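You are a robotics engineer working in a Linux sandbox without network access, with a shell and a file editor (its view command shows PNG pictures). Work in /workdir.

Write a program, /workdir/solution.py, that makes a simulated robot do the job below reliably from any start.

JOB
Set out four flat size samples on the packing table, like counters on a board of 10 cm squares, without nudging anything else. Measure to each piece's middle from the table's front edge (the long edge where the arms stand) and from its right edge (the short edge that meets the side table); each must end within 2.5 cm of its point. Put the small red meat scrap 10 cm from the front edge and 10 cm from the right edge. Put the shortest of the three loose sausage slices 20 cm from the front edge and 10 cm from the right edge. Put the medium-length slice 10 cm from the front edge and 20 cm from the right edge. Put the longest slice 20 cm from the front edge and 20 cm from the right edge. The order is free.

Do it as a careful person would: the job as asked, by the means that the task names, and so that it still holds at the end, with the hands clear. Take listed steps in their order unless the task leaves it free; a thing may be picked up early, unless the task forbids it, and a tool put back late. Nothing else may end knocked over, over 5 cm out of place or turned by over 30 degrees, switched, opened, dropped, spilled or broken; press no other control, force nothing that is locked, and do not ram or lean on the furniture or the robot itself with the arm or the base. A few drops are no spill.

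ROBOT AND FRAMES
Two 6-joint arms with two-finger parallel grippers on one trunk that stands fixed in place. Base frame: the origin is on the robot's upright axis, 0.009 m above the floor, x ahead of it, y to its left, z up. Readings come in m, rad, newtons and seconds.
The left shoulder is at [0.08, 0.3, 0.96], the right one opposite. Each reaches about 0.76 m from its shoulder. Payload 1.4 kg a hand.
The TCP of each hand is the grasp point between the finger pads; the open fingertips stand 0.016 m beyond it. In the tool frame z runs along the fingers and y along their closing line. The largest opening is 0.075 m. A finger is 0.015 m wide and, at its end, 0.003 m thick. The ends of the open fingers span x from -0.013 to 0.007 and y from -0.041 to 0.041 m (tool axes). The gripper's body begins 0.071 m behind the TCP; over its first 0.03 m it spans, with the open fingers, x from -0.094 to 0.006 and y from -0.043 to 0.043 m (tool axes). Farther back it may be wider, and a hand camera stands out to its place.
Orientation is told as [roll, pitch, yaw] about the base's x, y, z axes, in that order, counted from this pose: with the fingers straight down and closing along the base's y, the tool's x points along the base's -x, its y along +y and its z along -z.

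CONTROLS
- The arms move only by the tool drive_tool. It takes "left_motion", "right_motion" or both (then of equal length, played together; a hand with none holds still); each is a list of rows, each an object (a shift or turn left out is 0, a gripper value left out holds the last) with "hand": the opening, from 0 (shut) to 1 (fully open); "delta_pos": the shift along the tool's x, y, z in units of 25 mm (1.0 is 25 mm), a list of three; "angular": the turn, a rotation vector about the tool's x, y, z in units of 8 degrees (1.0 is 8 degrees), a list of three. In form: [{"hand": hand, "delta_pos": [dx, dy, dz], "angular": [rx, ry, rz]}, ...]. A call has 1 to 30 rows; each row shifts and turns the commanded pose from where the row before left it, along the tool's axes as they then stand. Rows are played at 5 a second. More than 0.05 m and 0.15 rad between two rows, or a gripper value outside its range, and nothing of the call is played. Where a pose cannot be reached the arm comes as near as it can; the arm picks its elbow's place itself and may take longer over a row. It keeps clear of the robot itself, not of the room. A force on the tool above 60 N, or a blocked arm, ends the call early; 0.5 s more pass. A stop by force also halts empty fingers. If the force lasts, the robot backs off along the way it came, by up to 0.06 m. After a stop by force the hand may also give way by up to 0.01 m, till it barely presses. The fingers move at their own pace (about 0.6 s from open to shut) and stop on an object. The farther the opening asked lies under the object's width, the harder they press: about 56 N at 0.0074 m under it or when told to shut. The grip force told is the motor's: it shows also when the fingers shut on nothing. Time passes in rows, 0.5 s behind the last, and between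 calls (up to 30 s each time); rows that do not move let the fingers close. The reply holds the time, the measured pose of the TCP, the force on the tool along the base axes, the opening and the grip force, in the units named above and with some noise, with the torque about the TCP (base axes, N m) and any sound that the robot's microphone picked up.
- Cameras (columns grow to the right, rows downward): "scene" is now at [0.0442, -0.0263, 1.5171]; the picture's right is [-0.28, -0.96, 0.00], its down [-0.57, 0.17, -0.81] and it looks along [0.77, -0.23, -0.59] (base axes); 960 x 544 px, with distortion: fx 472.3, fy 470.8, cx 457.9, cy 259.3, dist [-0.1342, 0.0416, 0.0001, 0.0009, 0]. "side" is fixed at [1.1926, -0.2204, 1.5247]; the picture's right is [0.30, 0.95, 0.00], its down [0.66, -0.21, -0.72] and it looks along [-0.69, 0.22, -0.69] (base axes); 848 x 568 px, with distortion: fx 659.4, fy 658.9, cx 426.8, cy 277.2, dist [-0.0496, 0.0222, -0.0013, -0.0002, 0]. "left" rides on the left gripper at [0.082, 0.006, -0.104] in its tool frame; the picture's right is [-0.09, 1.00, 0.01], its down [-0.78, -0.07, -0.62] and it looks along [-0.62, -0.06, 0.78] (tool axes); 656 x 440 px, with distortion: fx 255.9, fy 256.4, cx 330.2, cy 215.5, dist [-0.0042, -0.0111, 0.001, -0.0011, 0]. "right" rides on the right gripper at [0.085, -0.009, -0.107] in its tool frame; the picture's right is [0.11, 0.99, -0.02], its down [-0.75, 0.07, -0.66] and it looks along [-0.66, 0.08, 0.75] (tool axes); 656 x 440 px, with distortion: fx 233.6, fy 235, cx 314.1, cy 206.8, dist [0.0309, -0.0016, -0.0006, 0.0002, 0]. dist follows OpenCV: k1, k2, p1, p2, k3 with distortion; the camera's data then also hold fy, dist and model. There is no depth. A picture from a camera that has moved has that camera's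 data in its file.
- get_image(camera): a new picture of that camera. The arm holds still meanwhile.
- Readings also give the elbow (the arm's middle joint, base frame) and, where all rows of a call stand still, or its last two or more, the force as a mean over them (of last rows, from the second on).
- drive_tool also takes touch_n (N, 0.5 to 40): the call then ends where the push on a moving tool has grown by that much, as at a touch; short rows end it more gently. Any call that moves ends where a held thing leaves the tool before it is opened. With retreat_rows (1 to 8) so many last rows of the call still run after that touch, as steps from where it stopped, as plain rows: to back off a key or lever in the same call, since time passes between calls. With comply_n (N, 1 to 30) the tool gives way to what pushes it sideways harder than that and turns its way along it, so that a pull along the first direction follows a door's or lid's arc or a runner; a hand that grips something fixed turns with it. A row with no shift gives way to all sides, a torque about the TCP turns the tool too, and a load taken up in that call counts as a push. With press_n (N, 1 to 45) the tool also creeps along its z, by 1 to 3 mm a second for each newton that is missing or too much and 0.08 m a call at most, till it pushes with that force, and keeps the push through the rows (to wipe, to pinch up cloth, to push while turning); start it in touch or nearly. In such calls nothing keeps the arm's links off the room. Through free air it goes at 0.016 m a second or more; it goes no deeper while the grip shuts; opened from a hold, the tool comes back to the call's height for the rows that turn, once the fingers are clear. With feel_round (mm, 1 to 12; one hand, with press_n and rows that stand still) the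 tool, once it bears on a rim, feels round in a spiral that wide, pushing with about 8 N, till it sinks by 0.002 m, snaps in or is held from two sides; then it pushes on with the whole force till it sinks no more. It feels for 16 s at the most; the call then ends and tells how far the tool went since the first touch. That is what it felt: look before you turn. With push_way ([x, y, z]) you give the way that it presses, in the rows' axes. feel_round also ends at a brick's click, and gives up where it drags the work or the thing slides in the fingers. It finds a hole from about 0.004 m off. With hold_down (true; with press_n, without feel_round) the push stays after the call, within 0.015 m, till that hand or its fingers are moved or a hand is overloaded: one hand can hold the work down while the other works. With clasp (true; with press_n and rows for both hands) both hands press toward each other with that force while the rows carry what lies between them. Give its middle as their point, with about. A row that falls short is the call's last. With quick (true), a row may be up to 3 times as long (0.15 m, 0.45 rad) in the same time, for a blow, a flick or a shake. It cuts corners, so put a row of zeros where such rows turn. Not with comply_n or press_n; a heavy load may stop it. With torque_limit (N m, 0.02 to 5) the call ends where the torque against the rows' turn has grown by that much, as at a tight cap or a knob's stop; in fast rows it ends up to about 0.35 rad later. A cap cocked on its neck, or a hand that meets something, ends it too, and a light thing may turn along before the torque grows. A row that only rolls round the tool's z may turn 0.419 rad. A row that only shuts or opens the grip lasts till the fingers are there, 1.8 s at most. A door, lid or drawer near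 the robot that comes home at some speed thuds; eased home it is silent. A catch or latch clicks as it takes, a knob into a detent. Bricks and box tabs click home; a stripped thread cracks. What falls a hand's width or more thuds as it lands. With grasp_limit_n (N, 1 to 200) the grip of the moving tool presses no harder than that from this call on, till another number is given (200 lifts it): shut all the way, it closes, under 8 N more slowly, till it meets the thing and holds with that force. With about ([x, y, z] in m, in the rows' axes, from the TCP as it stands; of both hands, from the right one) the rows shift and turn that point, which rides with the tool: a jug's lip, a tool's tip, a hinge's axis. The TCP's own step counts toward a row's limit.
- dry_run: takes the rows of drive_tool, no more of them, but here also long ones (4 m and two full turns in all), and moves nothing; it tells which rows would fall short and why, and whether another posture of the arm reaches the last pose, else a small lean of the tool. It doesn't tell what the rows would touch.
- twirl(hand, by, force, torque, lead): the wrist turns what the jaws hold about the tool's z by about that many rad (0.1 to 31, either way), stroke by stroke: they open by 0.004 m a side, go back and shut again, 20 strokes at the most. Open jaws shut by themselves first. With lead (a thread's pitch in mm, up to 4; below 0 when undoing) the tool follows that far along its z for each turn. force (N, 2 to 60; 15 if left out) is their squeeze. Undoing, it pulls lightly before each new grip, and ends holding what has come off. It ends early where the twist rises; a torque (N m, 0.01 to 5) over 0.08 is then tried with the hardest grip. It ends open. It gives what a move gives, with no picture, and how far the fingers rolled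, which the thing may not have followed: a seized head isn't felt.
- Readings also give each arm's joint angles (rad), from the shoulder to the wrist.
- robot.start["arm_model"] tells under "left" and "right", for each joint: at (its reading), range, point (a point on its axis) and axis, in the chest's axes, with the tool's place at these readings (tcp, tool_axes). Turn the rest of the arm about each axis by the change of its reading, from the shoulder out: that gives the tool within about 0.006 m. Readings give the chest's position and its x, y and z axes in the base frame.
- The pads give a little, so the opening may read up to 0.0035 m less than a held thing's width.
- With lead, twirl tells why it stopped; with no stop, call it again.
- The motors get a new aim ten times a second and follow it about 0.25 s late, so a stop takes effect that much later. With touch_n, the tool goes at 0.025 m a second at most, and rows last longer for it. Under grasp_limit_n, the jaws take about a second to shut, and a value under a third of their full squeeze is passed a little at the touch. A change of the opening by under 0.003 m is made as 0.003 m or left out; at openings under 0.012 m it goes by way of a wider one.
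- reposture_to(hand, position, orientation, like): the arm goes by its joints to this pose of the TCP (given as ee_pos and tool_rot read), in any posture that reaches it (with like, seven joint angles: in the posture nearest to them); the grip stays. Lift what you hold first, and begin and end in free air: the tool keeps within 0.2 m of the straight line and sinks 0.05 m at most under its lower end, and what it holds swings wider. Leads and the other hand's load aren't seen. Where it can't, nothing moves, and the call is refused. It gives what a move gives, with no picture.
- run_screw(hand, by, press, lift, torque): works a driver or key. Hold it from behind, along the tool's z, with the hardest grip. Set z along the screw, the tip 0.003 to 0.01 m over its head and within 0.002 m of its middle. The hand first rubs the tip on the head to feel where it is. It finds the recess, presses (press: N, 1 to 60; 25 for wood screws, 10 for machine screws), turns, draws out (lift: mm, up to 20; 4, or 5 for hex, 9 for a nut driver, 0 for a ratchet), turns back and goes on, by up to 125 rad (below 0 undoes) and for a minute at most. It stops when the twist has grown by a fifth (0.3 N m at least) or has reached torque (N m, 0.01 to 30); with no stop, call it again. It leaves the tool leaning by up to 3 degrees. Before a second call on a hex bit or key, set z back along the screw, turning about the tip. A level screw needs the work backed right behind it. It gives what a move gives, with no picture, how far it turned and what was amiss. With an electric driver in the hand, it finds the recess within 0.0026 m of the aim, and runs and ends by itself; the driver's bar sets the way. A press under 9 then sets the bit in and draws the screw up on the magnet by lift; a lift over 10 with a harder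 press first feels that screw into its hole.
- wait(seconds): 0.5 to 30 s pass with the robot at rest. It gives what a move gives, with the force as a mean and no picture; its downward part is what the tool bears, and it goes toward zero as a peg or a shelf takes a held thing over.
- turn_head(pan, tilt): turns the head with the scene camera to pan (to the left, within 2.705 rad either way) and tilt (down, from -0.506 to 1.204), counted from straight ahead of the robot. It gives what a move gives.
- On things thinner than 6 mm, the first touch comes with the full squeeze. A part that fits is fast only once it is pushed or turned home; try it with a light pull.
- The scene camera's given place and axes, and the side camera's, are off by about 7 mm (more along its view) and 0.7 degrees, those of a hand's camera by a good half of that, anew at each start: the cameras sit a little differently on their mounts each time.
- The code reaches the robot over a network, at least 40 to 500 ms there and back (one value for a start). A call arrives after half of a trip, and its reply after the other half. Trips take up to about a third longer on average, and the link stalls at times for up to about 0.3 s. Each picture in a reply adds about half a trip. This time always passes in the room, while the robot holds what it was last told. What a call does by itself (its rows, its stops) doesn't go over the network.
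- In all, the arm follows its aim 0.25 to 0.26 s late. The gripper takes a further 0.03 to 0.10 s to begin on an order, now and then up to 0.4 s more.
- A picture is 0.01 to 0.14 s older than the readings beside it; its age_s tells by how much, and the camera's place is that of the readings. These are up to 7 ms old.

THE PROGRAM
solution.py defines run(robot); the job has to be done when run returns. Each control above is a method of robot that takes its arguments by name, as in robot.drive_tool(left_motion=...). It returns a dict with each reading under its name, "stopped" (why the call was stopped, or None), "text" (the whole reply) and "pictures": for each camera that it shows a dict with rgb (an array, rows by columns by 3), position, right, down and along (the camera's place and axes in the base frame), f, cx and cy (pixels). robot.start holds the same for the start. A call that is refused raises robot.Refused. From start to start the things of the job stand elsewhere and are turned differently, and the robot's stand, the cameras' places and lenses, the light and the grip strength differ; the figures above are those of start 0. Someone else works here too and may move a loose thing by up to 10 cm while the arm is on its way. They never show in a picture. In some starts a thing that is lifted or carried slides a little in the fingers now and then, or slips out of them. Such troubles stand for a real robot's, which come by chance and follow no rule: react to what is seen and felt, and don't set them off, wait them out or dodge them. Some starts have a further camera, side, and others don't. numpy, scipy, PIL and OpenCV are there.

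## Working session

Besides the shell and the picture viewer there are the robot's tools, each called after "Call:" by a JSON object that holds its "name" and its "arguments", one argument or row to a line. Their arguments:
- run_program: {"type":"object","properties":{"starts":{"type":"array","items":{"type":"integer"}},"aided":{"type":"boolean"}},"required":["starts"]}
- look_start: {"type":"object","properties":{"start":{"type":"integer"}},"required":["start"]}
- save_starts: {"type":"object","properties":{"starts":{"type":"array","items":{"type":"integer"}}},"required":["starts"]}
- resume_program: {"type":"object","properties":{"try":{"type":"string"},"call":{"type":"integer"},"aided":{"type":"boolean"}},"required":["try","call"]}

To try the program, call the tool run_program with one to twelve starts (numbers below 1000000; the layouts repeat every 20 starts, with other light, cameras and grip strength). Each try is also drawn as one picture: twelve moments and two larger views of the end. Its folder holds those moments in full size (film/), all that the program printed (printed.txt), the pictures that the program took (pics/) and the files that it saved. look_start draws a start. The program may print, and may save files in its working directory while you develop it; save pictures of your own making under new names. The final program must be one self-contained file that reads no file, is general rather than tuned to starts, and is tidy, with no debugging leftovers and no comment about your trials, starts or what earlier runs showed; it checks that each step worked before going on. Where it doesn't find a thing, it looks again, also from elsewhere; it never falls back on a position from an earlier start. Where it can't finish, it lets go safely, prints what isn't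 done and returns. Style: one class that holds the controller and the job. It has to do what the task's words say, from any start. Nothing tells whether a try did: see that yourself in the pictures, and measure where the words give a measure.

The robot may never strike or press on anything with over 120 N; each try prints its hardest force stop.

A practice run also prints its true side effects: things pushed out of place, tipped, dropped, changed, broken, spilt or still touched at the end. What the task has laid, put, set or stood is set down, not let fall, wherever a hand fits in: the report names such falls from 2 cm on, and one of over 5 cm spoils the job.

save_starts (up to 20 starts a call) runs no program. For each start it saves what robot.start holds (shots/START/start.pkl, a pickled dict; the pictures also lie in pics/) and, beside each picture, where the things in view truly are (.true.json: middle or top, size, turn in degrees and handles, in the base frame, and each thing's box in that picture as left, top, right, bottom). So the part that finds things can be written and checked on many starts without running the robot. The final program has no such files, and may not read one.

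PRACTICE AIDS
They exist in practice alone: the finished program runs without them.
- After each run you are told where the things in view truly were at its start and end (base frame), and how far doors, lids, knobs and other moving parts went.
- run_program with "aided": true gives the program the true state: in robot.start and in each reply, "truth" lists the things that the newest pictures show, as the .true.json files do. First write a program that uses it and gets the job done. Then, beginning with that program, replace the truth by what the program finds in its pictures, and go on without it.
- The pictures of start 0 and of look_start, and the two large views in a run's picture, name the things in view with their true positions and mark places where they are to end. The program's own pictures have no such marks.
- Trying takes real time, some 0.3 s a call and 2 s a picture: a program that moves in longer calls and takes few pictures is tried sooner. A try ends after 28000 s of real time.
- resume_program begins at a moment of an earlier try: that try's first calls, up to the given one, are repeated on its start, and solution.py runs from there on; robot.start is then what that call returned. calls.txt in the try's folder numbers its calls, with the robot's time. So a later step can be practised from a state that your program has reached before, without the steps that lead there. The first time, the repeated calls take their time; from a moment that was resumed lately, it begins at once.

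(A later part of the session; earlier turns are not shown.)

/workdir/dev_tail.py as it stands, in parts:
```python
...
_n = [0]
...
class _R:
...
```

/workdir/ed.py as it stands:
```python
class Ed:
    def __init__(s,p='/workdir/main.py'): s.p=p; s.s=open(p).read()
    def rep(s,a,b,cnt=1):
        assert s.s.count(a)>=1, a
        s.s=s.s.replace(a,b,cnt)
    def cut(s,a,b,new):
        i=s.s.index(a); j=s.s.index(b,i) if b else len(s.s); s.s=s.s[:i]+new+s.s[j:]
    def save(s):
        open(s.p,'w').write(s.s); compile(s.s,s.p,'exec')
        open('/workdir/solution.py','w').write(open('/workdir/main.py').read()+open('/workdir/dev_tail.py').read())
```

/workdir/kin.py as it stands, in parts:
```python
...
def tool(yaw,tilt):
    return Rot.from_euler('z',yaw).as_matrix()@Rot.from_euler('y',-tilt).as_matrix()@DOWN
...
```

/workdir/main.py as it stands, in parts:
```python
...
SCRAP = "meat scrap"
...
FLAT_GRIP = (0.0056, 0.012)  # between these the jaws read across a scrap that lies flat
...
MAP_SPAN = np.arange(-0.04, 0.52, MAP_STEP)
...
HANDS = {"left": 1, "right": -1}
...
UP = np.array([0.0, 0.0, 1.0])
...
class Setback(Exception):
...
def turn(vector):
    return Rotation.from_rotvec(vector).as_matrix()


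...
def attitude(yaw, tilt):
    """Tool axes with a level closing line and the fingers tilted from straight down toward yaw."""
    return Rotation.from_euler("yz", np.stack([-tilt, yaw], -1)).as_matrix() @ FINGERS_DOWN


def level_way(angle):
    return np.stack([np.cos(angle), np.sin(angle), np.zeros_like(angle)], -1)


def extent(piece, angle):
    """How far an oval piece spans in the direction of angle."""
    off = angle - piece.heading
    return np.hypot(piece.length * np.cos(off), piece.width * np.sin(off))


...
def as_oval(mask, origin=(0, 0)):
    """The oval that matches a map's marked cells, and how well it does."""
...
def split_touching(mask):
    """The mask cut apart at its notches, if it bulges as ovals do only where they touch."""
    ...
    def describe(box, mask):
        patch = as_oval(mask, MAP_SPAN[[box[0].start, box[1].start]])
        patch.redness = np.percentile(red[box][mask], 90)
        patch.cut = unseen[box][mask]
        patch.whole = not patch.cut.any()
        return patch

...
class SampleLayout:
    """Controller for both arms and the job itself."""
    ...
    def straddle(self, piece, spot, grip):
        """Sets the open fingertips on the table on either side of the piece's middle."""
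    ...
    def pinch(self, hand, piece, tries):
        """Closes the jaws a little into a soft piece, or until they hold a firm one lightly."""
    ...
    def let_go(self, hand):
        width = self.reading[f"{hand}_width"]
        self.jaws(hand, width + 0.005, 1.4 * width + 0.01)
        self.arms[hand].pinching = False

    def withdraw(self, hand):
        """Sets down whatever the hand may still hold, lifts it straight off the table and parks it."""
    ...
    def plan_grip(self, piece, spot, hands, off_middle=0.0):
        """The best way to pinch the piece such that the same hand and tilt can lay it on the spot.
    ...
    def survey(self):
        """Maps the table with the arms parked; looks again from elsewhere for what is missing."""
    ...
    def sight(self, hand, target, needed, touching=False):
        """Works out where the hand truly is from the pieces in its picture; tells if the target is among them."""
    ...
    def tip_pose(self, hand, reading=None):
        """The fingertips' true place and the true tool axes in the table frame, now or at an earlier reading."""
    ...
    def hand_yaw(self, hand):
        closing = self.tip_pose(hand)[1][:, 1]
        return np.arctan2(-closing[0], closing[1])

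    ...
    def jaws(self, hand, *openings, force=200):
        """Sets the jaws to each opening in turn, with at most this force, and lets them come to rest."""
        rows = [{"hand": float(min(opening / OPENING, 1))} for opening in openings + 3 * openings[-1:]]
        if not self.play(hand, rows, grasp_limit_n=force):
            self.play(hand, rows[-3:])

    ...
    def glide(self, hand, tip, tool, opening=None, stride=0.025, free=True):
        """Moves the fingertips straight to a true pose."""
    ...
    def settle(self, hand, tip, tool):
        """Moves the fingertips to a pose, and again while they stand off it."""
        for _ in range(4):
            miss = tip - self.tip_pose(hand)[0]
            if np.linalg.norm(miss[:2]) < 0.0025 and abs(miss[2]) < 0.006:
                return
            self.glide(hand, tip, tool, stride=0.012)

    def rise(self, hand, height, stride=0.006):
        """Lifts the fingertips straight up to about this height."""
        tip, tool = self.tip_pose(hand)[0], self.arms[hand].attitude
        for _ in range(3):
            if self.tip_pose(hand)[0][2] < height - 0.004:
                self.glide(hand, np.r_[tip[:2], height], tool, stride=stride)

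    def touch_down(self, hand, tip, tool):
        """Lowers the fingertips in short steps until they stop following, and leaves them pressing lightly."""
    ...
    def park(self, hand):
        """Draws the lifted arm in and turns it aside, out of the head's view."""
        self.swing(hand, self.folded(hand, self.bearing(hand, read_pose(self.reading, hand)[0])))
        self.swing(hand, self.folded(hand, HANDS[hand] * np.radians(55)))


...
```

View /tmp/m.png

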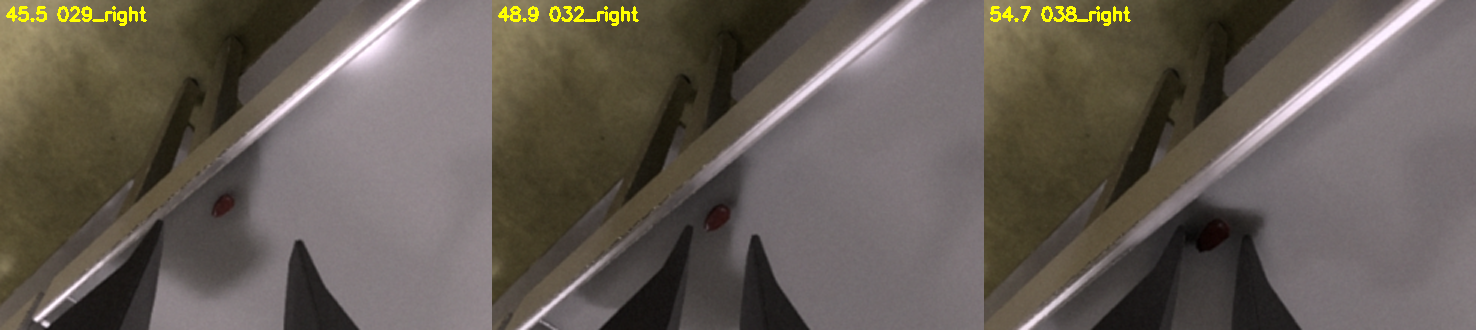

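```bash
cd /workdir && ls -d runs/02[1-4]* | tr '\n' ' '; echo; python3 moves.py -mea runs/024* runs/025* runs/026_start{27,29,32,38} | cut -c1-110; cat scrap_tail.py exp_tail.py
```

```text
runs/021_start17 runs/021_start24 runs/021_start27 runs/021_start28 runs/021_start32 runs/021_start37 runs/021_start6 runs/021_start8 runs/022_start8 runs/023_start8 runs/024_start10 runs/024_start13 runs/024_start17 runs/024_start3 runs/024_start6 runs/024_start8 
s10 t15 mea r (214,104) 13x8 y5 t6 a-2 td2 21.1/0.0x4  -> (155,118) 13x7
s10 t73 mea r (155,118) 13x7 y20 t39 a-15 td3 22.0/0.0x4  -> (142,112) 14x8
s10 t138 mea r (142,112) 14x8 y-45 t39 a19 td2 22.4/0.0x4  -> (140,126) 13x7
s10 t195 mea r (140,126) 13x7 y-20 t39 a0 td2 20.0/0.0x4  -> (135,121) 13x7
s10 t251 mea r (135,121) 13x7 y-20 t33 a2 td2 19.4/0.1x3  -> (132,114) 14x7
s10 t304 mea r (132,114) 14x7 y-5 t39 a2 td2 20.2/0.1x3  -> (144,119) 14x7
s10 t357 mea r (144,119) 14x7 y0 t39 a-1 td2 20.2/0.1x4  -> (129,114) 13x8
s10 t409 mea r (129,114) 13x8 y0 t27 a2 td2 20.5/0.1x3  -> (129,117) 13x7
s10 t461 mea r (129,117) 13x7 y-10 t39 a-7 td2 18.7/0.0x3  -> (134,123) 14x7
s10 t513 mea r (134,123) 14x7 y-10 t39 a-6 td3 21.1/0.1x5  -> (140,118) 13x8
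s10 t580 mea r (140,118) 13x8 y5 t27 a2 td2 20.7/0.1x3  -> (144,130) 13x7
s10 t632 mea r (144,130) 13x7 y0 t39 a-2 td2 20.2/0.1x9  -> (130,118) 13x7
s10 t701 mea r (130,118) 13x7 y-25 t27 a0 td2 20.0/0.1x3  -> (145,114) 13x8
s13 t15 mea r (161,155) 15x9 y-60 t39 a-3 td4 22.4/0.0x3  -> (143,129) 17x7
s13 t84 mea r (143,129) 17x7 y0 t39 a1 td2 21.3/0.0x3  -> (146,131) 15x7
s13 t130 mea r (146,131) 15x7 y0 t27 a0 td2 20.5/0.1x4  -> (148,121) 16x7
s13 t179 mea r (148,121) 16x7 y-15 t27 a0 td2 21.3/0.0x4  -> (137,111) 15x7
s13 t231 mea r (137,111) 15x7 y-10 t39 a-4 td2 20.1/0.1x3  -> (135,113) 16x7
s13 t277 mea r (135,113) 16x7 y-15 t33 a0 td2 15.2/0.0x6  -> (146,108) 16x7
s13 t330 mea r (146,108) 16x7 y-40 t39 a12 td2 20.5/0.1x4  -> (140,113) 16x7
s13 t383 mea r (140,113) 16x7 y-25 t33 a0 td2 20.1/0.2x3  -> (132,124) 16x7
s13 t432 mea r (132,124) 16x7 y-15 t33 a-2 td2 21.7/0.0x7  -> (130,116) 16x8
s13 t496 mea r (130,116) 16x8 y0 t39 a5 td2 20.5/0.0x3  -> (143,121) 15x7
s13 t544 mea r (143,121) 15x7 y-5 t27 a0 td2 21.7/0.0x3  -> (144,124) 16x8
s13 t591 mea r (144,124) 16x8 y-5 t27 a1 td2 20.9/0.1x6  -> (132,128) 16x7
s13 t649 mea r (132,128) 16x7 y-5 t39 a12 td2 15.2/0.0x6  -> (117,146) 15x9
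s17 t16 mea r (117,21) 13x9 y75 t0 a-27 td2 22.6/0.1x4  -> (135,110) 15x7
s17 t84 mea r (135,110) 15x7 y-15 t33 a-2 td2 21.3/0.0x3  -> (135,124) 15x8
s17 t141 mea r (135,124) 15x8 y5 t39 a6 td2 21.6/0.1x3  -> (134,116) 15x8
s17 t197 mea r (134,116) 15x8 y-40 t39 a17 td2 22.4/0.1x5  -> (143,114) 16x8
s17 t260 mea r (143,114) 16x8 y-10 t33 a-1 td2 21.3/0.1x3  -> (138,129) 15x8
s17 t317 mea r (138,129) 15x8 y-5 t39 a-4 td2 21.1/0.1x3  -> (140,116) 15x8
s17 t372 mea r (140,116) 15x8 y-5 t27 a1 td2 12.7/0.0x7  -> (164,111) 15x7
s17 t434 mea r (164,111) 15x7 y-10 t27 a0 td2 21.1/0.1x5  -> (139,109) 15x7
s17 t494 mea r (139,109) 15x7 y-15 t33 a-3 td2 21.6/0.1x3  -> (128,113) 16x7
s17 t549 mea r (128,113) 16x7 y-45 t39 a15 td2 20.5/0.1x4  -> (135,130) 16x7
s17 t611 mea r (135,130) 16x7 y-10 t39 a-3 td2 13.5/0.0x6  -> (148,129) 16x7
s17 t671 mea r (148,129) 16x7 y-15 t33 a0 td2 21.1/0.0x4  -> (138,130) 15x9
s17 t729 mea r (138,130) 15x9 y10 t33 a2 td2 21.6/0.0x3  -> (131,121) 14x8
s3 t13 mea r (122,28) 14x11 y20 t6 a3 td3 21.4/0.0x3  -> (142,129) 14x8
s3 t73 mea r (142,129) 14x8 y-25 t27 a-3 td2 20.1/0.0x4  -> (136,123) 14x9
s3 t122 mea r (136,123) 14x9 y-5 t27 a1 td2 22.8/0.0x3  -> (151,126) 14x8
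s3 t168 mea r (151,126) 14x8 y-35 t39 a13 td3 13.9/0.1x7  -> (95,235) 14x9
s3 t228 mea r (95,235) 14x9 y5 t39 a0 td2 16.7/0.1x6  -> (141,120) 14x9
s3 t291 mea r (141,120) 14x9 y-5 t33 a-2 td2 15.0/0.0x8  -> (137,124) 14x8
s3 t345 mea r (137,124) 14x8 y-30 t27 a0 td2 21.8/0.0x4  -> (151,116) 14x8
s3 t393 mea r (151,116) 14x8 y-25 t27 a-2 td2 21.1/0.0x3  -> (148,118) 13x9
s3 t439 mea r (148,118) 13x9 y-35 t39 a15 td3 20.7/0.1x4  -> (143,126) 14x9
s3 t496 mea r (143,126) 14x9 y-10 t39 a-1 td2 13.3/0.1x8  -> (140,126) 14x9
s3 t552 mea r (140,126) 14x9 y-10 t39 a-1 td2 19.7/0.0x6  -> (146,127) 14x8
s3 t610 mea r (146,127) 14x8 y-30 t39 a16 td2 16.0/0.1x7  -> (131,139) 14x8
s3 t662 mea r (131,139) 14x8 y-20 t33 a-2 td2 15.6/0.0x7  -> (123,141) 14x8
s6 t17 mea r (178,39) 12x10 y20 t18 a30 td2 13.4/0.2x8  -> (192,41) 15x10
s6 t82 mea r (192,41) 15x10 y0 t18 a8 td3 22.3/0.0x3  -> (146,122) 16x8
s6 t143 mea r (146,122) 16x8 y-35 t39 a18 td2 14.6/0.0x7  -> (166,113) 16x7
s6 t202 mea r (166,113) 16x7 y-30 t39 a-1 td2 20.9/0.0x4  -> (150,127) 15x9
s6 t256 mea r (150,127) 15x9 y-20 t39 a12 td2 22.5/0.0x3  -> (128,118) 15x8
s6 t309 mea r (128,118) 15x8 y-10 t27 a-2 td2 21.4/0.1x5  -> (128,127) 15x8
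s6 t365 mea r (128,127) 15x8 y-10 t27 a-2 td2 14.3/0.0x7  -> (145,125) 15x8
s6 t423 mea r (145,125) 15x8 y-35 t39 a21 td2 15.7/0.0x7  -> (157,118) 15x8
s6 t481 mea r (157,118) 15x8 y-35 t27 a-2 td2 22.4/0.0x6  -> (130,112) 16x8
s6 t543 mea r (130,112) 16x8 y-45 t39 a19 td2 21.0/0.0x3  -> (130,110) 14x9
s6 t598 mea r (130,110) 14x9 y20 t33 a0 td2 12.7/0.1x8  -> (142,114) 14x10
s6 t657 mea r (142,114) 14x10 y5 t27 a2 td2 22.7/0.1x3  -> (146,119) 15x9
s6 t707 mea r (146,119) 15x9 y25 t39 a-18 td2 21.1/0.1x3  -> (137,120) 16x8
s8 t15 mea r (138,27) 16x9 y95 t0 a1 td2 22.0/0.0x4  -> (138,118) 14x8
s8 t77 mea r (138,118) 14x8 y-5 t27 a2 td2 20.6/0.1x3  -> (136,115) 14x8
s8 t129 mea r (136,115) 14x8 y-10 t27 a-2 td2 19.2/0.0x6  -> (141,110) 14x8
s8 t186 mea r (141,110) 14x8 y-15 t27 a-2 td2 20.6/0.0x3  -> (139,112) 15x8
s8 t239 mea r (139,112) 15x8 y0 t39 a-2 td2 20.6/0.0x3  -> (127,124) 14x9
s8 t290 mea r (127,124) 14x9 y5 t27 a3 td2 20.6/0.0x4  -> (144,117) 15x8
s8 t342 mea r (144,117) 15x8 y25 t39 a-18 td2 18.2/0.0x5  -> (124,127) 13x7
s8 t401 mea r (124,127) 13x7 y-15 t39 a-13 td2 21.3/0.1x3  -> (146,129) 14x8
s8 t454 mea r (146,129) 14x8 y0 t39 a-2 td2 21.3/0.0x3  -> (133,128) 14x8
s8 t505 mea r (133,128) 14x8 y-5 t39 a1 td2 20.3/0.0x3  -> (134,122) 14x8
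s8 t556 mea r (134,122) 14x8 y-10 t27 a2 td2 19.2/0.0x5  -> (126,126) 14x9
s8 t613 mea r (126,126) 14x9 y15 t27 a0 td2 21.0/0.1x5  -> (132,117) 15x8
s8 t668 mea r (132,117) 15x8 y0 t39 a5 td2 20.6/0.0x4  -> (138,110) 14x8
s40 t18 mea r (192,185) 13x10 y-40 t24 a-15 td4 6.7/5.8x4 6.7/6.3, 6.5/6.1, -> (100,105) 14x8
s41 t14 mea r (92,247) 15x10 y50 t3 a0 td1 9.0/3.8x2 9.0/3.9, 9.0/3.2, -> (97,99) 13x10
s43 t12 mea r (124,29) 13x10 y50 t0 a-19 td1 8.7/5.5x2 8.7/4.7, 8.7/4.6, -> (100,98) 14x11
s44 t12 mea r (63,28) 13x9 y30 t0 a-17 td1 8.3/2.8x2 8.3/2.3, 8.3/2.2, -> (95,105) 13x8
s46 t17 mea r (178,38) 14x10 y15 t18 a35 td1 8.4/3.3x2 8.4/2.8, 8.4/3.5, -> (94,95) 16x9
s47 t15 mea r (25,136) 14x10 y-10 t3 a-67 td1 15.9/5.7x2 15.9/5.8, 15.9/5.7, -> (100,102) 14x10
s47 t55 mea r (100,102) 14x10 y-75 t6 a0 td1 8.1/7.4x3 8.1/7.6, 8.1/8.3, -> (99,101) 15x9
s48 t13 mea r (141,28) 15x9 y95 t0 a3 td1 8.7/6.4x2 8.7/6.8, 8.7/6.8, -> (100,101) 16x8
s52 t13 mea l (25,27) 18x9 y0 t3 a-9 td2 9.0/4.4x2 9.0/4.0, 9.0/4.1, -> (99,99) 19x9
s54 t16 mea l (176,219) 18x9 y-15 t12 a1 td1 8.9/4.7x2 8.9/4.9, 8.9/4.2, -> (97,101) 18x9
s57 t15 mea r (120,22) 14x10 y75 t0 a-24 td2 8.6/5.0x2 8.6/5.3, 8.6/5.5, -> (100,100) 14x10
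s27 t15 mea r (25,137) 13x9 y-75 t6 a-3 td0 []  -> (25,137) 12x9 sight the pieces do not lie as the
s27 t36 mea r (25,137) 12x9 y-50 t3 a-24 td1 15.2/0.0x8  -> (42,241) 16x9
s27 t83 mea r (42,241) 16x9 y40 t3 a14 td0 []  -> (42,242) 16x9 sight the pieces do not lie as the
s27 t234 mea r (42,241) 16x9 y65 t6 a-12 td1 8.7/4.0x2 8.7/4.2, 8.7/4.0, -> (97,96) 14x9
s29 t16 mea r (198,134) 13x8 y-45 t6 a-2 td2 8.1/3.5x3 8.1/3.2, 8.1/3.1, -> (70,91) 14x7
s29 t71 mea r (70,91) 14x7 y-40 t6 a-3 td1 7.7/7.0x3 7.7/7.6, 7.7/6.8, -> (100,98) 13x7
s32 t13 mea l (25,27) 17x9 y0 t6 a-11 td0 []  -> (25,27) 17x9 sight the pieces do not lie as the
s32 t29 mea l (25,27) 17x9 y0 t3 a-11 td2 8.4/4.7x2 8.4/5.0, 8.4/4.8, -> (98,98) 17x8
s38 t29 mea r (216,128) 13x9 y-50 t6 a0 td1 8.5/3.5x2 8.5/3.3, 8.5/3.1, -> (100,100) 13x8

MOST_MOVES = 6
_nm = SampleLayout.next_move
def _only(self, tries):
    m = _nm(self, dict(tries, **{n: 9 for n in SLICES}))
    return m if m and m[0] == SCRAP else None
SampleLayout.next_move = _only
SampleLayout.report = lambda s: print(SCRAP in s.pieces and round(s.miss(SCRAP), 3), s.scrap_flat)

def run(robot):
    global TILTS
    s = SampleLayout(_R(robot)); out = open('exp.txt', 'w'); ALL = TILTS
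    rng = np.random.default_rng(int(abs(robot.start['pictures']['scene']['f']) * 1000))
    for hand in HANDS: s.park(hand)
    def true():
        t = [t for t in robot.get_image(camera='scene')['truth'] if 'scrap' in t['name']]
        return t[0] if t else dict(tilt=-1, centre=[0, 0, 0], yaw=0)
    def wf(): return '%.1f/%.1f' % (s.reading[hand + '_width'] * 1000, s.reading[hand + '_finger_force'])
    s.survey(); t0 = true(); k0 = rng.integers(4)
    for k in range(13):
        if SCRAP not in s.pieces: print('lost', t0, file=out, flush=True); break
        piece = s.pieces[SCRAP]; spot = np.array([0.14, 0.12, 0]) + rng.uniform(-0.01, 0.01, 3) * [1, 1, 0]
        tilt, fwd = rng.choice([27, 33, 39]), [-1, 2, 4, 7][(k + k0) % 4]
        if piece.at[1] < 0.06 or piece.at[0] > 0.18: TILTS, fwd = ALL, 1
        else: TILTS = np.radians([tilt])
        grip = s.plan_grip(piece, spot, HANDS)
        if grip is None: continue
        hand = grip.hand; log = ''; ok = 0
        try:
            s.straddle(piece, spot, grip)
            grip.tip = grip.tip + fwd / 1000 * level_way(grip.yaw)
            s.rise(hand, 0.018); s.settle(hand, grip.tip + 0.02 * UP, grip.tool); s.touch_down(hand, grip.tip, grip.tool); s.sight(hand, piece, False, True)
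            s.glide(hand, grip.tip - 0.006 * UP, grip.tool, free=False)
            log = 'ahead %.1f tru %.0f | ' % ((s.tip_pose(hand)[0] - piece.at) @ level_way(grip.yaw) * 1000, (t0['yaw'] - np.degrees(grip.yaw + np.arctan2(s.axes[1, 0], s.axes[0, 0])) + 90) % 360 - 90)
            n = _n[0]; s.pinch(hand, piece, 0); log += wf() + 'x%d' % (_n[0] - n - 1)
            s.rise(hand, 0.014); log += ' up ' + wf()
            yaw = rng.uniform(-0.5, 0.3); tool = attitude(yaw, grip.tilt)
            s.glide(hand, spot + 0.016 * UP, tool, stride=0.012); log += ' end ' + wf(); ok = int(s.reading[hand + '_finger_force'] > 1.5)
            s.touch_down(hand, spot, tool); w = s.reading[hand + '_width']; s.let_go(hand)
            if w < FLAT_GRIP[0]:
                s.glide(hand, spot + 0.012 * UP + 0.022 * tool[:, 1], tool, stride=0.004); log += ' swipe'
        except Setback as e:
            log += ' SETBACK ' + str(e)[4:24]
        s.withdraw(hand); s.survey(); t1 = true()
        d = (np.array(t1['centre']) - t0['centre']) @ s.axes @ turn(grip.yaw * UP) * 1000
        print(ok, 'tilt %.0f' % np.degrees(grip.tilt), log, '| T', t0['tilt'], t1['tilt'], '' if ok else 'moved %.0f %.0f' % tuple(d[:2]), file=out, flush=True)
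        t0 = t1
```

```bash
cd /workdir && python3 - <<'E'
from ed import Ed
e=Ed()
e.rep("""        self.jaws(hand, extent(piece, self.hand_yaw(hand) + np.pi / 2) + 0.009)
        opening = min(0.92 * piece.width, 0.0083)
        for _ in range(7):
""","""        span = extent(piece, self.hand_yaw(hand) + np.pi / 2)
        self.jaws(hand, span + 0.009)
        opening = min(0.92 * piece.width, 0.0083) + (0 if lengthwise else 2 * (span - piece.width))
        for _ in range(12):
""")
e.rep("""            ahead, aside = ((patch.cells - tip[:2]) @ turn(self.hand_yaw(hand) * UP)[:2, :2] - grip.offset[:2]).T
            between_fingers = (np.abs(aside) < piece.width / 3) & (np.abs(ahead) < piece.length / 2)
            an_end_lifted = max(ahead.min() + piece.length / 2, ahead.max() - piece.length / 2) > -0.013
            if between_fingers.any() and an_end_lifted:
""","""            ahead, aside = ((patch.cells - tip[:2]) @ turn(self.hand_yaw(hand) * UP)[:2, :2]).T
            between_fingers = (np.abs(aside) < piece.width / 3) & (np.abs(ahead) < 0.012)
            middle = max(ahead.min() + piece.length / 2, ahead.max() - piece.length / 2)
            if between_fingers.any() and middle > grip.offset[0] - 0.013:   # an end left on the table looks nearer
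""")
e.rep("tries[name] // 3","tries[name] // 6")
e.rep("""            patches.append(describe(box, body))
            patches[-1].parts = [describe(box, part) for part in split_touching(body)]
""","""            parts = split_touching(body)
            patches.append(describe(box, body, alone=True))
            patches[-1].parts = [describe(box, part, alone=len(parts) == 1) for part in parts]
""")
e.rep("""    def describe(box, mask):
        patch = as_oval(mask, MAP_SPAN[[box[0].start, box[1].start]])
""","""    def describe(box, mask, alone):
        patch = as_oval(mask, MAP_SPAN[[box[0].start, box[1].start]])
        patch.alone = alone
""")
e.rep("""        return {**found, SCRAP: scraps[0]} if scraps else found""","""        return {**found, SCRAP: max(scraps, key=lambda p: p.alone)} if scraps else found""")
e.save()
E
cat > exp_tail.py <<'E'

def run(robot):
    global TILTS, YAWS
    s = SampleLayout(_R(robot)); out = open('exp.txt', 'w'); ALL, ALLY = TILTS, YAWS
    rng = np.random.default_rng(int(abs(robot.start['pictures']['scene']['f']) * 1000))
    for hand in HANDS: s.park(hand)
    def true():
        t = [t for t in robot.get_image(camera='scene')['truth'] if 'scrap' in t['name']]
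        return t[0] if t else dict(tilt=-1, centre=[0, 0, 0], yaw=0)
    def wf(): return '%.1f/%.1f' % (s.reading[hand + '_width'] * 1000, s.reading[hand + '_finger_force'])
    s.survey(); t0 = true(); k0 = rng.integers(5)
    for k in range(14):
        if SCRAP not in s.pieces: print('lost', t0, file=out, flush=True); break
        piece = s.pieces[SCRAP]; spot = np.array([0.11, 0.11, 0]) + rng.uniform(-0.01, 0.01, 3) * [1, 1, 0]
        tilt, pad, ask = rng.choice([0, 6, 15, 21]), [0, 2.5, 5, 7.5, 10][(k + k0) % 5], rng.choice([-35, -25, 0, 25, 35])
        if tilt > 10: pad -= 2
        free = not (piece.at[:2].min() < 0.06 or piece.at[0] > 0.17)
        TILTS, YAWS = (np.radians([tilt]), np.array([(piece.heading - np.radians(ask) + np.pi / 2) % np.pi - np.pi / 2])) if free else (ALL, ALLY)
        grip = s.plan_grip(piece, spot, HANDS)
        if grip is None: continue
        hand = grip.hand; log = ''; ok = 0
        try:
            s.straddle(piece, spot, grip)
            if free:
                grip.tip = piece.at - pad / 1000 * level_way(grip.yaw)
                s.rise(hand, 0.018); s.settle(hand, grip.tip + 0.02 * UP, grip.tool); s.touch_down(hand, grip.tip, grip.tool); s.sight(hand, piece, False, True)
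                s.glide(hand, grip.tip - 0.006 * UP, grip.tool, free=False)
            log = 'pad %.1f ask %.0f %s | ' % (-(s.tip_pose(hand)[0] - piece.at) @ level_way(grip.yaw) * 1000, (t0['yaw'] - np.degrees(grip.yaw + np.arctan2(s.axes[1, 0], s.axes[0, 0])) + 90) % 180 - 90, 'F' if free else 'R')
            n = _n[0]; s.pinch(hand, piece, 0); log += wf() + 'x%d' % (_n[0] - n - 1)
            s.rise(hand, 0.014 if free else 0.03); log += ' ' + wf()
            yaw = np.clip(grip.yaw, -1.5, 1.5) * 0.7; tool = attitude(yaw, grip.tilt)
            s.glide(hand, spot + 0.016 * UP, tool, stride=0.012); log += ' ' + wf(); ok = int(s.reading[hand + '_finger_force'] > 1.5)
            s.touch_down(hand, spot, tool); w = s.reading[hand + '_width']; s.let_go(hand)
            if w < FLAT_GRIP[0]:
                s.glide(hand, spot + 0.012 * UP + 0.022 * tool[:, 1], tool, stride=0.004); log += ' swipe'
        except Setback as e:
            log += ' SB ' + str(e)[12:24]
        s.withdraw(hand); s.survey(); t1 = true()
        d = (np.array(t1['centre']) - t0['centre']) @ s.axes @ turn(grip.yaw * UP) * 1000
        print(ok, 'tilt %.0f' % np.degrees(grip.tilt), log, '| T%.0f' % t1['tilt'], '' if ok else 'moved %.0f %.0f' % tuple(d[:2]), file=out, flush=True)
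        t0 = t1
E
cat main.py dev_tail.py exp_tail.py > solution.py; python3 -c "import solution"; rm -f debug.txt drive.txt
```

```text
(no output)
```

Call:
{"name": "run_program", "arguments": {
  "starts": [7,27,8,17,12,9,18,4],
  "aided": true
}}

```text
start 7: the program ran to its end; ended at 690 s after 535 calls; force stops 0; side effects: none; picture: runs/027_start7/film.png
truly, at the start (base frame, m): sausage scrap middle [0.355, -0.253, 0.855], turned 105.0 degrees; loose sausage slice middle [0.607, -0.299, 0.855]; loose sausage slice middle [0.602, -0.189, 0.856]; loose sausage slice middle [0.574, -0.081, 0.857]; slice of the part-filled pouch middle [0.413, -0.051, 0.863]; slice of the part-filled pouch middle [0.419, -0.043, 0.856]; slice of the part-filled pouch middle [0.438, -0.034, 0.864]; part-filled pouch middle [0.429, -0.007, 0.863]; slice of the part-filled pouch middle [0.439, -0.016, 0.856]; slice of the part-filled pouch middle [0.455, -0.012, 0.864]; slice of the part-filled pouch middle [0.46, 0.009, 0.856]; slice of the part-filled pouch middle [0.472, 0.013, 0.863]; lower pouch of the fan middle [0.493, 0.501, 0.854]; lower pouch of the fan middle [0.494, 0.5, 0.853]; top pouch of the fan middle [0.475, 0.517, 0.855]; lower pouch of the fan middle [0.478, 0.515, 0.852]
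truly, at the end (base frame, m): sausage scrap middle [0.44, -0.277, 0.855], turned -21.0 degrees; loose sausage slice middle [0.607, -0.299, 0.855]; loose sausage slice middle [0.602, -0.189, 0.856]; loose sausage slice middle [0.574, -0.081, 0.857]; top pouch of the fan middle [0.475, 0.517, 0.855]; lower pouch of the fan middle [0.478, 0.515, 0.852]; lower pouch of the fan middle [0.489, 0.508, 0.853]; lower pouch of the fan middle [0.493, 0.501, 0.854]; lower pouch of the fan middle [0.494, 0.5, 0.853]

start 27: the program ran to its end; ended at 767 s after 530 calls; force stops 0; side effects: none; picture: runs/027_start27/film.png
truly, at the start (base frame, m): sausage scrap middle [0.355, -0.253, 0.855], turned 105.0 degrees; packing table top [0.695, 0.628, 0.852], turned -87.0 degrees; loose sausage slice middle [0.607, -0.299, 0.855]; loose sausage slice middle [0.602, -0.189, 0.856]; loose sausage slice middle [0.574, -0.081, 0.857]; slice of the part-filled pouch middle [0.413, -0.051, 0.863]; slice of the part-filled pouch middle [0.419, -0.043, 0.856]; slice of the part-filled pouch middle [0.438, -0.034, 0.864]; part-filled pouch middle [0.429, -0.007, 0.863]; slice of the part-filled pouch middle [0.439, -0.016, 0.856]; slice of the part-filled pouch middle [0.455, -0.012, 0.864]; slice of the part-filled pouch middle [0.46, 0.009, 0.856]; slice of the part-filled pouch middle [0.472, 0.013, 0.863]; lower pouch of the fan middle [0.493, 0.501, 0.854]; lower pouch of the fan middle [0.494, 0.5, 0.853]; top pouch of the fan middle [0.475, 0.517, 0.855]
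truly, at the end (base frame, m): sausage scrap middle [0.446, -0.277, 0.855], turned 53.0 degrees; packing table top [0.695, 0.628, 0.852], turned -87.0 degrees; loose sausage slice middle [0.607, -0.299, 0.855]; loose sausage slice middle [0.602, -0.189, 0.856]; loose sausage slice middle [0.574, -0.081, 0.857]; top pouch of the fan middle [0.475, 0.517, 0.855]; lower pouch of the fan middle [0.478, 0.515, 0.852]; lower pouch of the fan middle [0.489, 0.508, 0.853]; lower pouch of the fan middle [0.493, 0.501, 0.854]; lower pouch of the fan middle [0.494, 0.5, 0.853]

start 8: the program ran to its end; ended at 821 s after 524 calls; force stops 0; side effects: none; picture: runs/027_start8/film.png
truly, at the start (base frame, m): sausage scrap middle [0.467, -0.342, 0.853], turned -92.0 degrees; loose sausage slice middle [0.601, -0.291, 0.854]; loose sausage slice middle [0.598, -0.181, 0.854]; loose sausage slice middle [0.572, -0.072, 0.855]; lower pouch of the fan middle [0.503, 0.511, 0.853]; lower pouch of the fan middle [0.504, 0.51, 0.851]; top pouch of the fan middle [0.485, 0.528, 0.853]; lower pouch of the fan middle [0.488, 0.526, 0.851]; lower pouch of the fan middle [0.5, 0.519, 0.852]; part-filled pouch middle [0.428, 0.005, 0.862]; slice of the part-filled pouch middle [0.472, 0.024, 0.862]; slice of the part-filled pouch middle [0.46, 0.02, 0.855]; slice of the part-filled pouch middle [0.455, 0.0, 0.862]; slice of the part-filled pouch middle [0.438, -0.004, 0.855]; slice of the part-filled pouch middle [0.437, -0.022, 0.862]; slice of the part-filled pouch middle [0.418, -0.031, 0.855]
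truly, at the end (base frame, m): sausage scrap middle [0.464, -0.271, 0.853], turned 136.0 degrees; packing table top [0.708, 0.634, 0.851], turned -88.0 degrees; loose sausage slice middle [0.601, -0.291, 0.854]; loose sausage slice middle [0.598, -0.181, 0.854]; loose sausage slice middle [0.572, -0.072, 0.855]; top pouch of the fan middle [0.485, 0.528, 0.853]; lower pouch of the fan middle [0.488, 0.526, 0.851]; lower pouch of the fan middle [0.5, 0.519, 0.852]; lower pouch of the fan middle [0.503, 0.511, 0.853]; lower pouch of the fan middle [0.504, 0.51, 0.851]

start 17: the program ran to its end; ended at 857 s after 509 calls; force stops 0; side effects: none; picture: runs/027_start17/film.png
truly, at the start (base frame, m): sausage scrap middle [0.447, -0.379, 0.848], turned 62.0 degrees; loose sausage slice middle [0.602, -0.32, 0.849]; loose sausage slice middle [0.6, -0.211, 0.85]; loose sausage slice middle [0.575, -0.101, 0.85]; top pouch of the fan middle [0.492, 0.499, 0.848]; lower pouch of the fan middle [0.51, 0.482, 0.848]; lower pouch of the fan middle [0.496, 0.497, 0.846]; lower pouch of the fan middle [0.511, 0.481, 0.847]; lower pouch of the fan middle [0.507, 0.49, 0.847]; part-filled pouch middle [0.432, -0.023, 0.857]; slice of the part-filled pouch middle [0.475, -0.005, 0.857]; slice of the part-filled pouch middle [0.464, -0.009, 0.85]; slice of the part-filled pouch middle [0.458, -0.029, 0.858]; slice of the part-filled pouch middle [0.441, -0.032, 0.85]; slice of the part-filled pouch middle [0.44, -0.051, 0.858]; slice of the part-filled pouch middle [0.422, -0.059, 0.85]
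truly, at the end (base frame, m): sausage scrap middle [0.442, -0.287, 0.849], turned -31.0 degrees; loose sausage slice middle [0.602, -0.32, 0.849]; loose sausage slice middle [0.6, -0.211, 0.85]; loose sausage slice middle [0.575, -0.101, 0.85]; top pouch of the fan middle [0.492, 0.499, 0.848]; lower pouch of the fan middle [0.496, 0.497, 0.846]; lower pouch of the fan middle [0.507, 0.49, 0.847]; lower pouch of the fan middle [0.51, 0.482, 0.848]; lower pouch of the fan middle [0.511, 0.481, 0.847]

start 12: the program ran to its end; ended at 716 s after 528 calls; force stops 0; side effects: none; picture: runs/027_start12/film.png
truly, at the start (base frame, m): sausage scrap middle [0.366, 0.126, 0.852], turned -8.0 degrees; packing table top [0.64, 1.131, 0.849], turned -83.0 degrees; loose sausage slice middle [0.609, 0.201, 0.852]; loose sausage slice middle [0.597, 0.31, 0.853]; loose sausage slice middle [0.563, 0.417, 0.854]; slice of the part-filled pouch middle [0.399, 0.437, 0.861]; slice of the part-filled pouch middle [0.424, 0.455, 0.861]; part-filled pouch middle [0.413, 0.482, 0.86]; slice of the part-filled pouch middle [0.423, 0.474, 0.853]; slice of the part-filled pouch middle [0.44, 0.479, 0.861]; slice of the part-filled pouch middle [0.443, 0.5, 0.853]; slice of the part-filled pouch middle [0.455, 0.504, 0.861]; steel tray middle [0.623, -0.603, 0.869], turned -79.0 degrees
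truly, at the end (base frame, m): sausage scrap middle [0.437, 0.223, 0.851], turned -13.0 degrees; packing table top [0.64, 1.131, 0.849], turned -83.0 degrees; loose sausage slice middle [0.609, 0.201, 0.852]; loose sausage slice middle [0.597, 0.31, 0.853]; loose sausage slice middle [0.563, 0.417, 0.854]; slice of the part-filled pouch middle [0.399, 0.437, 0.861]; part-filled pouch middle [0.413, 0.482, 0.86]; slice of the part-filled pouch middle [0.424, 0.455, 0.861]; slice of the part-filled pouch middle [0.423, 0.474, 0.853]; slice of the part-filled pouch middle [0.44, 0.479, 0.861]; slice of the part-filled pouch middle [0.443, 0.5, 0.853]; slice of the part-filled pouch middle [0.455, 0.504, 0.861]; steel tray middle [0.623, -0.603, 0.869], turned -79.0 degrees

start 9: the program ran to its end; ended at 755 s after 542 calls; force stops 0; side effects: none; picture: runs/027_start9/film.png
truly, at the start (base frame, m): sausage scrap middle [0.512, -0.246, 0.859], turned 123.0 degrees; loose sausage slice middle [0.586, -0.311, 0.86]; loose sausage slice middle [0.599, -0.202, 0.861]; loose sausage slice middle [0.589, -0.09, 0.861]; part-filled pouch middle [0.458, 0.007, 0.868]; slice of the part-filled pouch middle [0.491, 0.017, 0.861]; slice of the part-filled pouch middle [0.503, 0.019, 0.868]; slice of the part-filled pouch middle [0.466, -0.003, 0.861]; slice of the part-filled pouch middle [0.483, -0.002, 0.868]; slice of the part-filled pouch middle [0.443, -0.027, 0.861]; slice of the part-filled pouch middle [0.435, -0.034, 0.868]; slice of the part-filled pouch middle [0.463, -0.021, 0.868]; top pouch of the fan middle [0.589, 0.516, 0.859]; lower pouch of the fan middle [0.604, 0.497, 0.859]; lower pouch of the fan middle [0.592,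 0.513, 0.857]; lower pouch of the fan middle [0.605, 0.496, 0.858]
truly, at the end (base frame, m): sausage scrap middle [0.429, -0.266, 0.859], turned 5.0 degrees; loose sausage slice middle [0.586, -0.311, 0.86]; loose sausage slice middle [0.599, -0.202, 0.861]; loose sausage slice middle [0.589, -0.09, 0.861]; top pouch of the fan middle [0.589, 0.516, 0.859]; lower pouch of the fan middle [0.592, 0.513, 0.857]; lower pouch of the fan middle [0.602, 0.505, 0.858]; lower pouch of the fan middle [0.604, 0.497, 0.859]; lower pouch of the fan middle [0.605, 0.496, 0.858]

start 18: the program ran to its end; ended at 647 s after 514 calls; force stops 0; side effects: none; picture: runs/027_start18/film.png
truly, at the start (base frame, m): sausage scrap middle [0.534, -0.252, 0.859], turned 123.0 degrees; packing table top [0.687, 0.623, 0.857], turned -87.0 degrees; loose sausage slice middle [0.595, -0.304, 0.86]; loose sausage slice middle [0.59, -0.194, 0.861]; loose sausage slice middle [0.563, -0.085, 0.861]; lower pouch of the fan middle [0.484, 0.497, 0.859]; lower pouch of the fan middle [0.485, 0.496, 0.858]; top pouch of the fan middle [0.467, 0.514, 0.859]; lower pouch of the fan middle [0.47, 0.511, 0.857]; lower pouch of the fan middle [0.481, 0.505, 0.858]; slice of the part-filled pouch middle [0.461, 0.009, 0.868]; part-filled pouch middle [0.417, -0.01, 0.868]; slice of the part-filled pouch middle [0.449, 0.005, 0.861]; slice of the part-filled pouch middle [0.444, -0.015, 0.868]; slice of the part-filled pouch middle [0.427, -0.019, 0.861]; slice of the part-filled pouch middle [0.427, -0.038, 0.868]
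truly, at the end (base frame, m): sausage scrap middle [0.435, -0.274, 0.859], turned 165.0 degrees; packing table top [0.687, 0.623, 0.857], turned -87.0 degrees; loose sausage slice middle [0.595, -0.304, 0.86]; loose sausage slice middle [0.59, -0.194, 0.861]; loose sausage slice middle [0.563, -0.085, 0.861]; top pouch of the fan middle [0.467, 0.514, 0.859]; lower pouch of the fan middle [0.47, 0.511, 0.857]; lower pouch of the fan middle [0.481, 0.505, 0.858]; lower pouch of the fan middle [0.484, 0.497, 0.859]; lower pouch of the fan middle [0.485, 0.496, 0.858]

start 4: the program ran to its end; ended at 766 s after 548 calls; force stops 0; side effects: none; picture: runs/027_start4/film.png
truly, at the start (base frame, m): sausage scrap middle [0.46, -0.363, 0.856], turned 34.0 degrees; packing table top [0.715, 0.636, 0.854], turned -84.0 degrees; loose sausage slice middle [0.667, -0.293, 0.857]; loose sausage slice middle [0.657, -0.184, 0.858]; loose sausage slice middle [0.624, -0.077, 0.858]; slice of the part-filled pouch middle [0.462, -0.053, 0.865]; slice of the part-filled pouch middle [0.468, -0.045, 0.858]; slice of the part-filled pouch middle [0.486, -0.036, 0.866]; part-filled pouch middle [0.476, -0.009, 0.865]; slice of the part-filled pouch middle [0.486, -0.017, 0.858]; slice of the part-filled pouch middle [0.503, -0.013, 0.866]; slice of the part-filled pouch middle [0.506, 0.008, 0.858]; slice of the part-filled pouch middle [0.518, 0.012, 0.865]; top pouch of the fan middle [0.499, 0.517, 0.856]; lower pouch of the fan middle [0.503, 0.514, 0.854]; lower pouch of the fan middle [0.518, 0.501, 0.856]
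truly, at the end (base frame, m): sausage scrap middle [0.493, -0.273, 0.857], turned -5.0 degrees; packing table top [0.715, 0.636, 0.854], turned -84.0 degrees; loose sausage slice middle [0.667, -0.293, 0.857]; loose sausage slice middle [0.657, -0.184, 0.858]; loose sausage slice middle [0.624, -0.077, 0.858]; top pouch of the fan middle [0.499, 0.517, 0.856]; lower pouch of the fan middle [0.503, 0.514, 0.854]; lower pouch of the fan middle [0.514, 0.508, 0.855]; lower pouch of the fan middle [0.518, 0.501, 0.856]; lower pouch of the fan middle [0.519, 0.5, 0.855]
```

```bash
cd /workdir && python3 - <<'E'
import glob,re
R=[]
for f in glob.glob('runs/027*/exp.txt'):
    for l in open(f):
        m=re.match(r'(\d) tilt (\d+) pad (\S+) ask (\S+) (\w) \| (.*)',l)
        if not m: print(f[9:16],l.strip()); continue
        R.append((int(m[2]),float(m[3]),int(m[4]),int(m[1]),m[5],m[6].strip(),f[14:16]))
for lo,hi in ((0,7),(9,16),(17,30)):
  for a0,a1 in ((0,14),(15,90)):
    print('tilt',lo,hi,'askew',a0,a1,' '.join('%.0f%s'%(r[1],'' if r[3] else 'X') for r in sorted(R,key=lambda r:r[1]) if lo<=r[0]<=hi and a0<=abs(r[2])<=a1))
for r in sorted(R):
    if not r[3] or 'swipe' in r[5] or not re.search(r'T(0|1|2|179|180|178)$',r[5]): print(*r)
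E
```

```text
tilt 0 7 askew 0 14 -0 -0 1 2 2 2 2 2 3 4 4 6X 6 7 10 10 11
tilt 0 7 askew 15 90 -2X -0 -0 0 0 2 2 2 2 2 2 3 3 4 4 4 4 4 4 4 4 4X 4 5 5X 6X 6X 6 6 6X 7 7 7 8X 8 8X 9 9X 9 10 10 10X 10X 10 10 11 11X
tilt 9 16 askew 0 14 0 3 3 8X
tilt 9 16 askew 15 90 -2 -2 -2X -1X -1X 1 1 2 2X 3X 3 3 4 4 5X 5X 6X 7 7X 7 7 8X
tilt 17 30 askew 0 14 2 5 5 6
tilt 17 30 askew 15 90 -3X -2 -2 -1 -1X -1X -1 0X 2X 2X 2X 3 4X 4 5X 6X 8X 10X
0 5.5 26 0 F 11.7/2.6x4 11.4/0.1 11.4/0.1 | T0 moved -1 -1 12
0 5.6 0 0 F 9.7/3.5x1 7.8/0.0 7.8/0.0 | T0 moved 0 1 18
0 5.8 -43 0 F 14.4/2.7x1 13.8/0.2 13.8/0.0 | T0 moved -2 4 12
0 8.4 -16 0 F 10.7/2.6x1 10.3/0.1 10.3/0.0 | T0 moved 0 1 4/
0 9.0 -29 0 F 13.5/2.6x2 13.0/0.0 13.0/0.0 | T0 moved -1 5 17
0 9.9 34 0 F 11.0/2.6x1 10.7/0.1 10.7/0.0 | T0 moved 0 -4 4/
0 11.1 21 0 F 11.7/3.2x1 11.4/0.1 11.4/0.0 | T0 moved -3 33 12
6 -1.6 -26 0 F SB found no hol | T0 moved -49 -32 9/
6 3.0 17 1 F 3.9/4.4x8 3.9/4.5 3.9/5.5 swipe | T179 12
6 4.3 40 0 F SB found no hol | T0 moved 63 36 9/
6 5.0 39 0 F 5.3/3.5x8 4.9/0.1 4.9/0.0 swipe | T0 moved -13 2 8/
6 6.5 26 0 F 10.5/2.6x2 10.1/0.1 10.1/0.1 | T0 moved 2 -2 8/
6 7.8 16 0 F 9.3/3.9x3 9.0/0.6 9.0/1.0 | T0 moved -6 2 12
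6 9.9 49 0 F SB found no hol | T0 moved 15 -1 9/
15 -1.9 -25 0 F SB found no hol | T0 moved -4 2 8/
15 -1.3 30 0 F 11.2/4.1x1 10.4/0.0 10.4/0.1 | T0 moved -2 -2 17
15 -1.1 38 0 F 10.9/2.6x2 10.5/0.1 10.5/0.1 | T0 moved -2 -3 8/
15 2.5 34 0 F 12.9/2.9x1 12.5/1.0 12.5/1.1 | T0 moved 4 12 18
15 2.7 22 0 F 9.6/2.6x2 9.0/0.2 8.7/0.0 | T179 moved -5 3 12
15 2.7 25 1 F 4.6/4.3x7 4.6/3.6 4.6/3.5 swipe | T179 18
15 4.6 -16 0 F 8.4/2.6x4 7.9/0.1 7.9/0.0 | T0 moved 3 3 7/
15 4.7 34 0 F 12.7/2.9x1 12.2/0.1 12.2/0.0 | T179 moved 1 3 18
15 5.8 22 0 F 11.8/3.2x1 11.1/0.1 11.1/0.0 | T0 moved 2 9 18
15 7.0 -31 0 F 8.0/3.9x4 7.3/0.0 7.3/0.0 | T0 moved 4 7 9/
15 7.6 38 0 F 9.1/2.8x2 8.6/0.0 8.6/0.0 | T0 moved 9 -5 17
15 8.5 -9 0 F SB found no hol | T79 moved 5 5 12
21 -2.8 -35 0 F 12.6/3.6x1 12.0/0.0 12.0/0.0 | T0 moved 2 6 18
21 -1.1 -25 0 F 10.9/3.2x1 10.1/0.2 10.1/0.0 | T0 moved -1 1 8/
21 -1.1 29 0 F 15.6/2.6x1 15.0/0.1 15.0/0.0 | T79 moved -2 -1 12
21 0.1 38 0 F 13.0/4.8x2 12.2/0.0 12.2/0.1 | T0 moved -2 -2 17
21 1.6 32 0 F SB found no hol | T0 moved -79 7 7/
21 2.0 37 0 F 13.3/4.3x1 12.9/0.9 12.9/0.6 | T0 moved -16 -3 8/
21 2.4 34 0 F SB found no hol | T0 moved 27 -13 27
21 4.5 -26 0 F 13.0/3.3x1 12.5/0.0 12.5/0.1 | T0 moved 2 -2 4/
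21 5.4 -45 0 F SB found no hol | T0 moved 16 -10 8/
21 6.1 32 0 F SB found no hol | T0 moved 17 1 17
21 8.4 32 0 F SB found no hol | T0 moved 8 1 7/
21 9.8 -27 0 F SB found no hol | T0 moved 26 2 8/
```

```bash
cd /workdir && cat > ex2.py <<'E'
import glob,re,sys
for f in sorted(glob.glob(sys.argv[1]+'*/exp.txt')):
    E=open(f).read().strip().split('\n')
    parts=[p for p in re.split(r'\n(?= *[\d.]+ #\d+ survey)',open(f.replace('exp','debug')).read()) if 'plan_grip None' not in p.split('sight')[0] and 'plan_grip' in p]
    if len(parts)!=len(E): parts=[p for p in re.split(r'\n(?= *[\d.]+ #\d+ survey)',open(f.replace('exp','debug')).read()) if ' sight ' in p]
    for l,p in zip(E,parts):
        if re.search(sys.argv[2],l):
            print(f[14:16],re.sub(r' \| .* \| ',' ',l[2:]),re.search(r'scrap .*\] (\S+)',p)[1],' '.join('%s/%s'%j for j in re.findall(r'jaws .* w (\S+) f (\S+)',p)[1:8]))
E
python3 ex2.py runs/027 'SB|swipe'
```

```text
12 tilt 15 pad 8.5 ask -9 F T79 moved 5 5 16x8 7.2/2.2 6.0/1.1 4.2/0.2 4.5/0.1 2.4/0.0 13.8/0.2
12 tilt 6 pad 3.0 ask 17 F T179  16x6 10.5/0.1 9.0/0.1 8.1/0.0 8.1/0.2 6.3/0.1 6.3/0.2 4.8/0.0
17 tilt 21 pad 6.1 ask 32 F T0 moved 17 1 16x8 10.9/0.0 9.6/0.2 9.1/0.0 8.1/0.0 5.7/0.1 5.7/0.4 3.4/0.0
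18 tilt 15 pad 2.7 ask 25 F T179  15x9 11.1/2.4 9.0/0.1 8.0/0.0 8.0/0.0 6.0/0.1 6.0/0.1 4.6/4.3
27 tilt 21 pad 2.4 ask 34 F T0 moved 27 -13 14x7 12.1/0.1 10.9/0.1 9.9/0.1 8.1/0.1 8.1/0.0 6.2/0.0 6.2/0.0
7/ tilt 21 pad 1.6 ask 32 F T0 moved -79 7 15x9 13.6/1.2 12.4/0.1 10.3/0.1 8.6/0.1 9.4/0.0 6.7/1.0 6.0/2.5
7/ tilt 21 pad 8.4 ask 32 F T0 moved 8 1 16x9 12.0/0.8 10.8/0.1 9.7/0.0 8.9/0.1 7.9/0.0 5.6/0.5 5.2/0.2
8/ tilt 21 pad 5.4 ask -45 F T0 moved 16 -10 15x10 11.5/0.1 10.9/0.5 9.5/0.2 9.5/1.5 7.3/0.8 5.6/0.1 5.6/0.0
8/ tilt 15 pad -1.9 ask -25 F T0 moved -4 2 15x10 10.1/0.2 9.8/0.1 9.1/0.0 6.6/1.7 7.0/0.0 5.6/0.2 3.2/0.0
8/ tilt 6 pad 5.0 ask 39 F T0 moved -13 2 14x9 12.3/2.0 11.5/0.6 10.5/1.7 9.5/2.5 7.3/2.5 6.6/0.2 5.3/2.4
8/ tilt 21 pad 9.8 ask -27 F T0 moved 26 2 14x8 9.8/0.2 9.1/0.1 8.4/0.2 7.0/0.0 5.6/0.1 4.6/0.3 2.8/0.1
9/ tilt 6 pad 4.3 ask 40 F T0 moved 63 36 13x8 11.8/0.9 9.7/0.5 9.7/0.9 7.3/0.6 6.5/0.4 5.5/1.0 5.3/1.3
9/ tilt 6 pad 9.9 ask 49 F T0 moved 15 -1 15x9 12.6/1.5 11.5/0.1 10.3/0.4 8.8/0.9 7.8/0.6 7.6/1.3 5.0/0.8
9/ tilt 6 pad -1.6 ask -26 F T0 moved -49 -32 17x7 11.1/0.4 10.3/0.6 8.6/0.3 9.2/1.0 6.3/1.2 6.9/1.0 4.0/0.4
```

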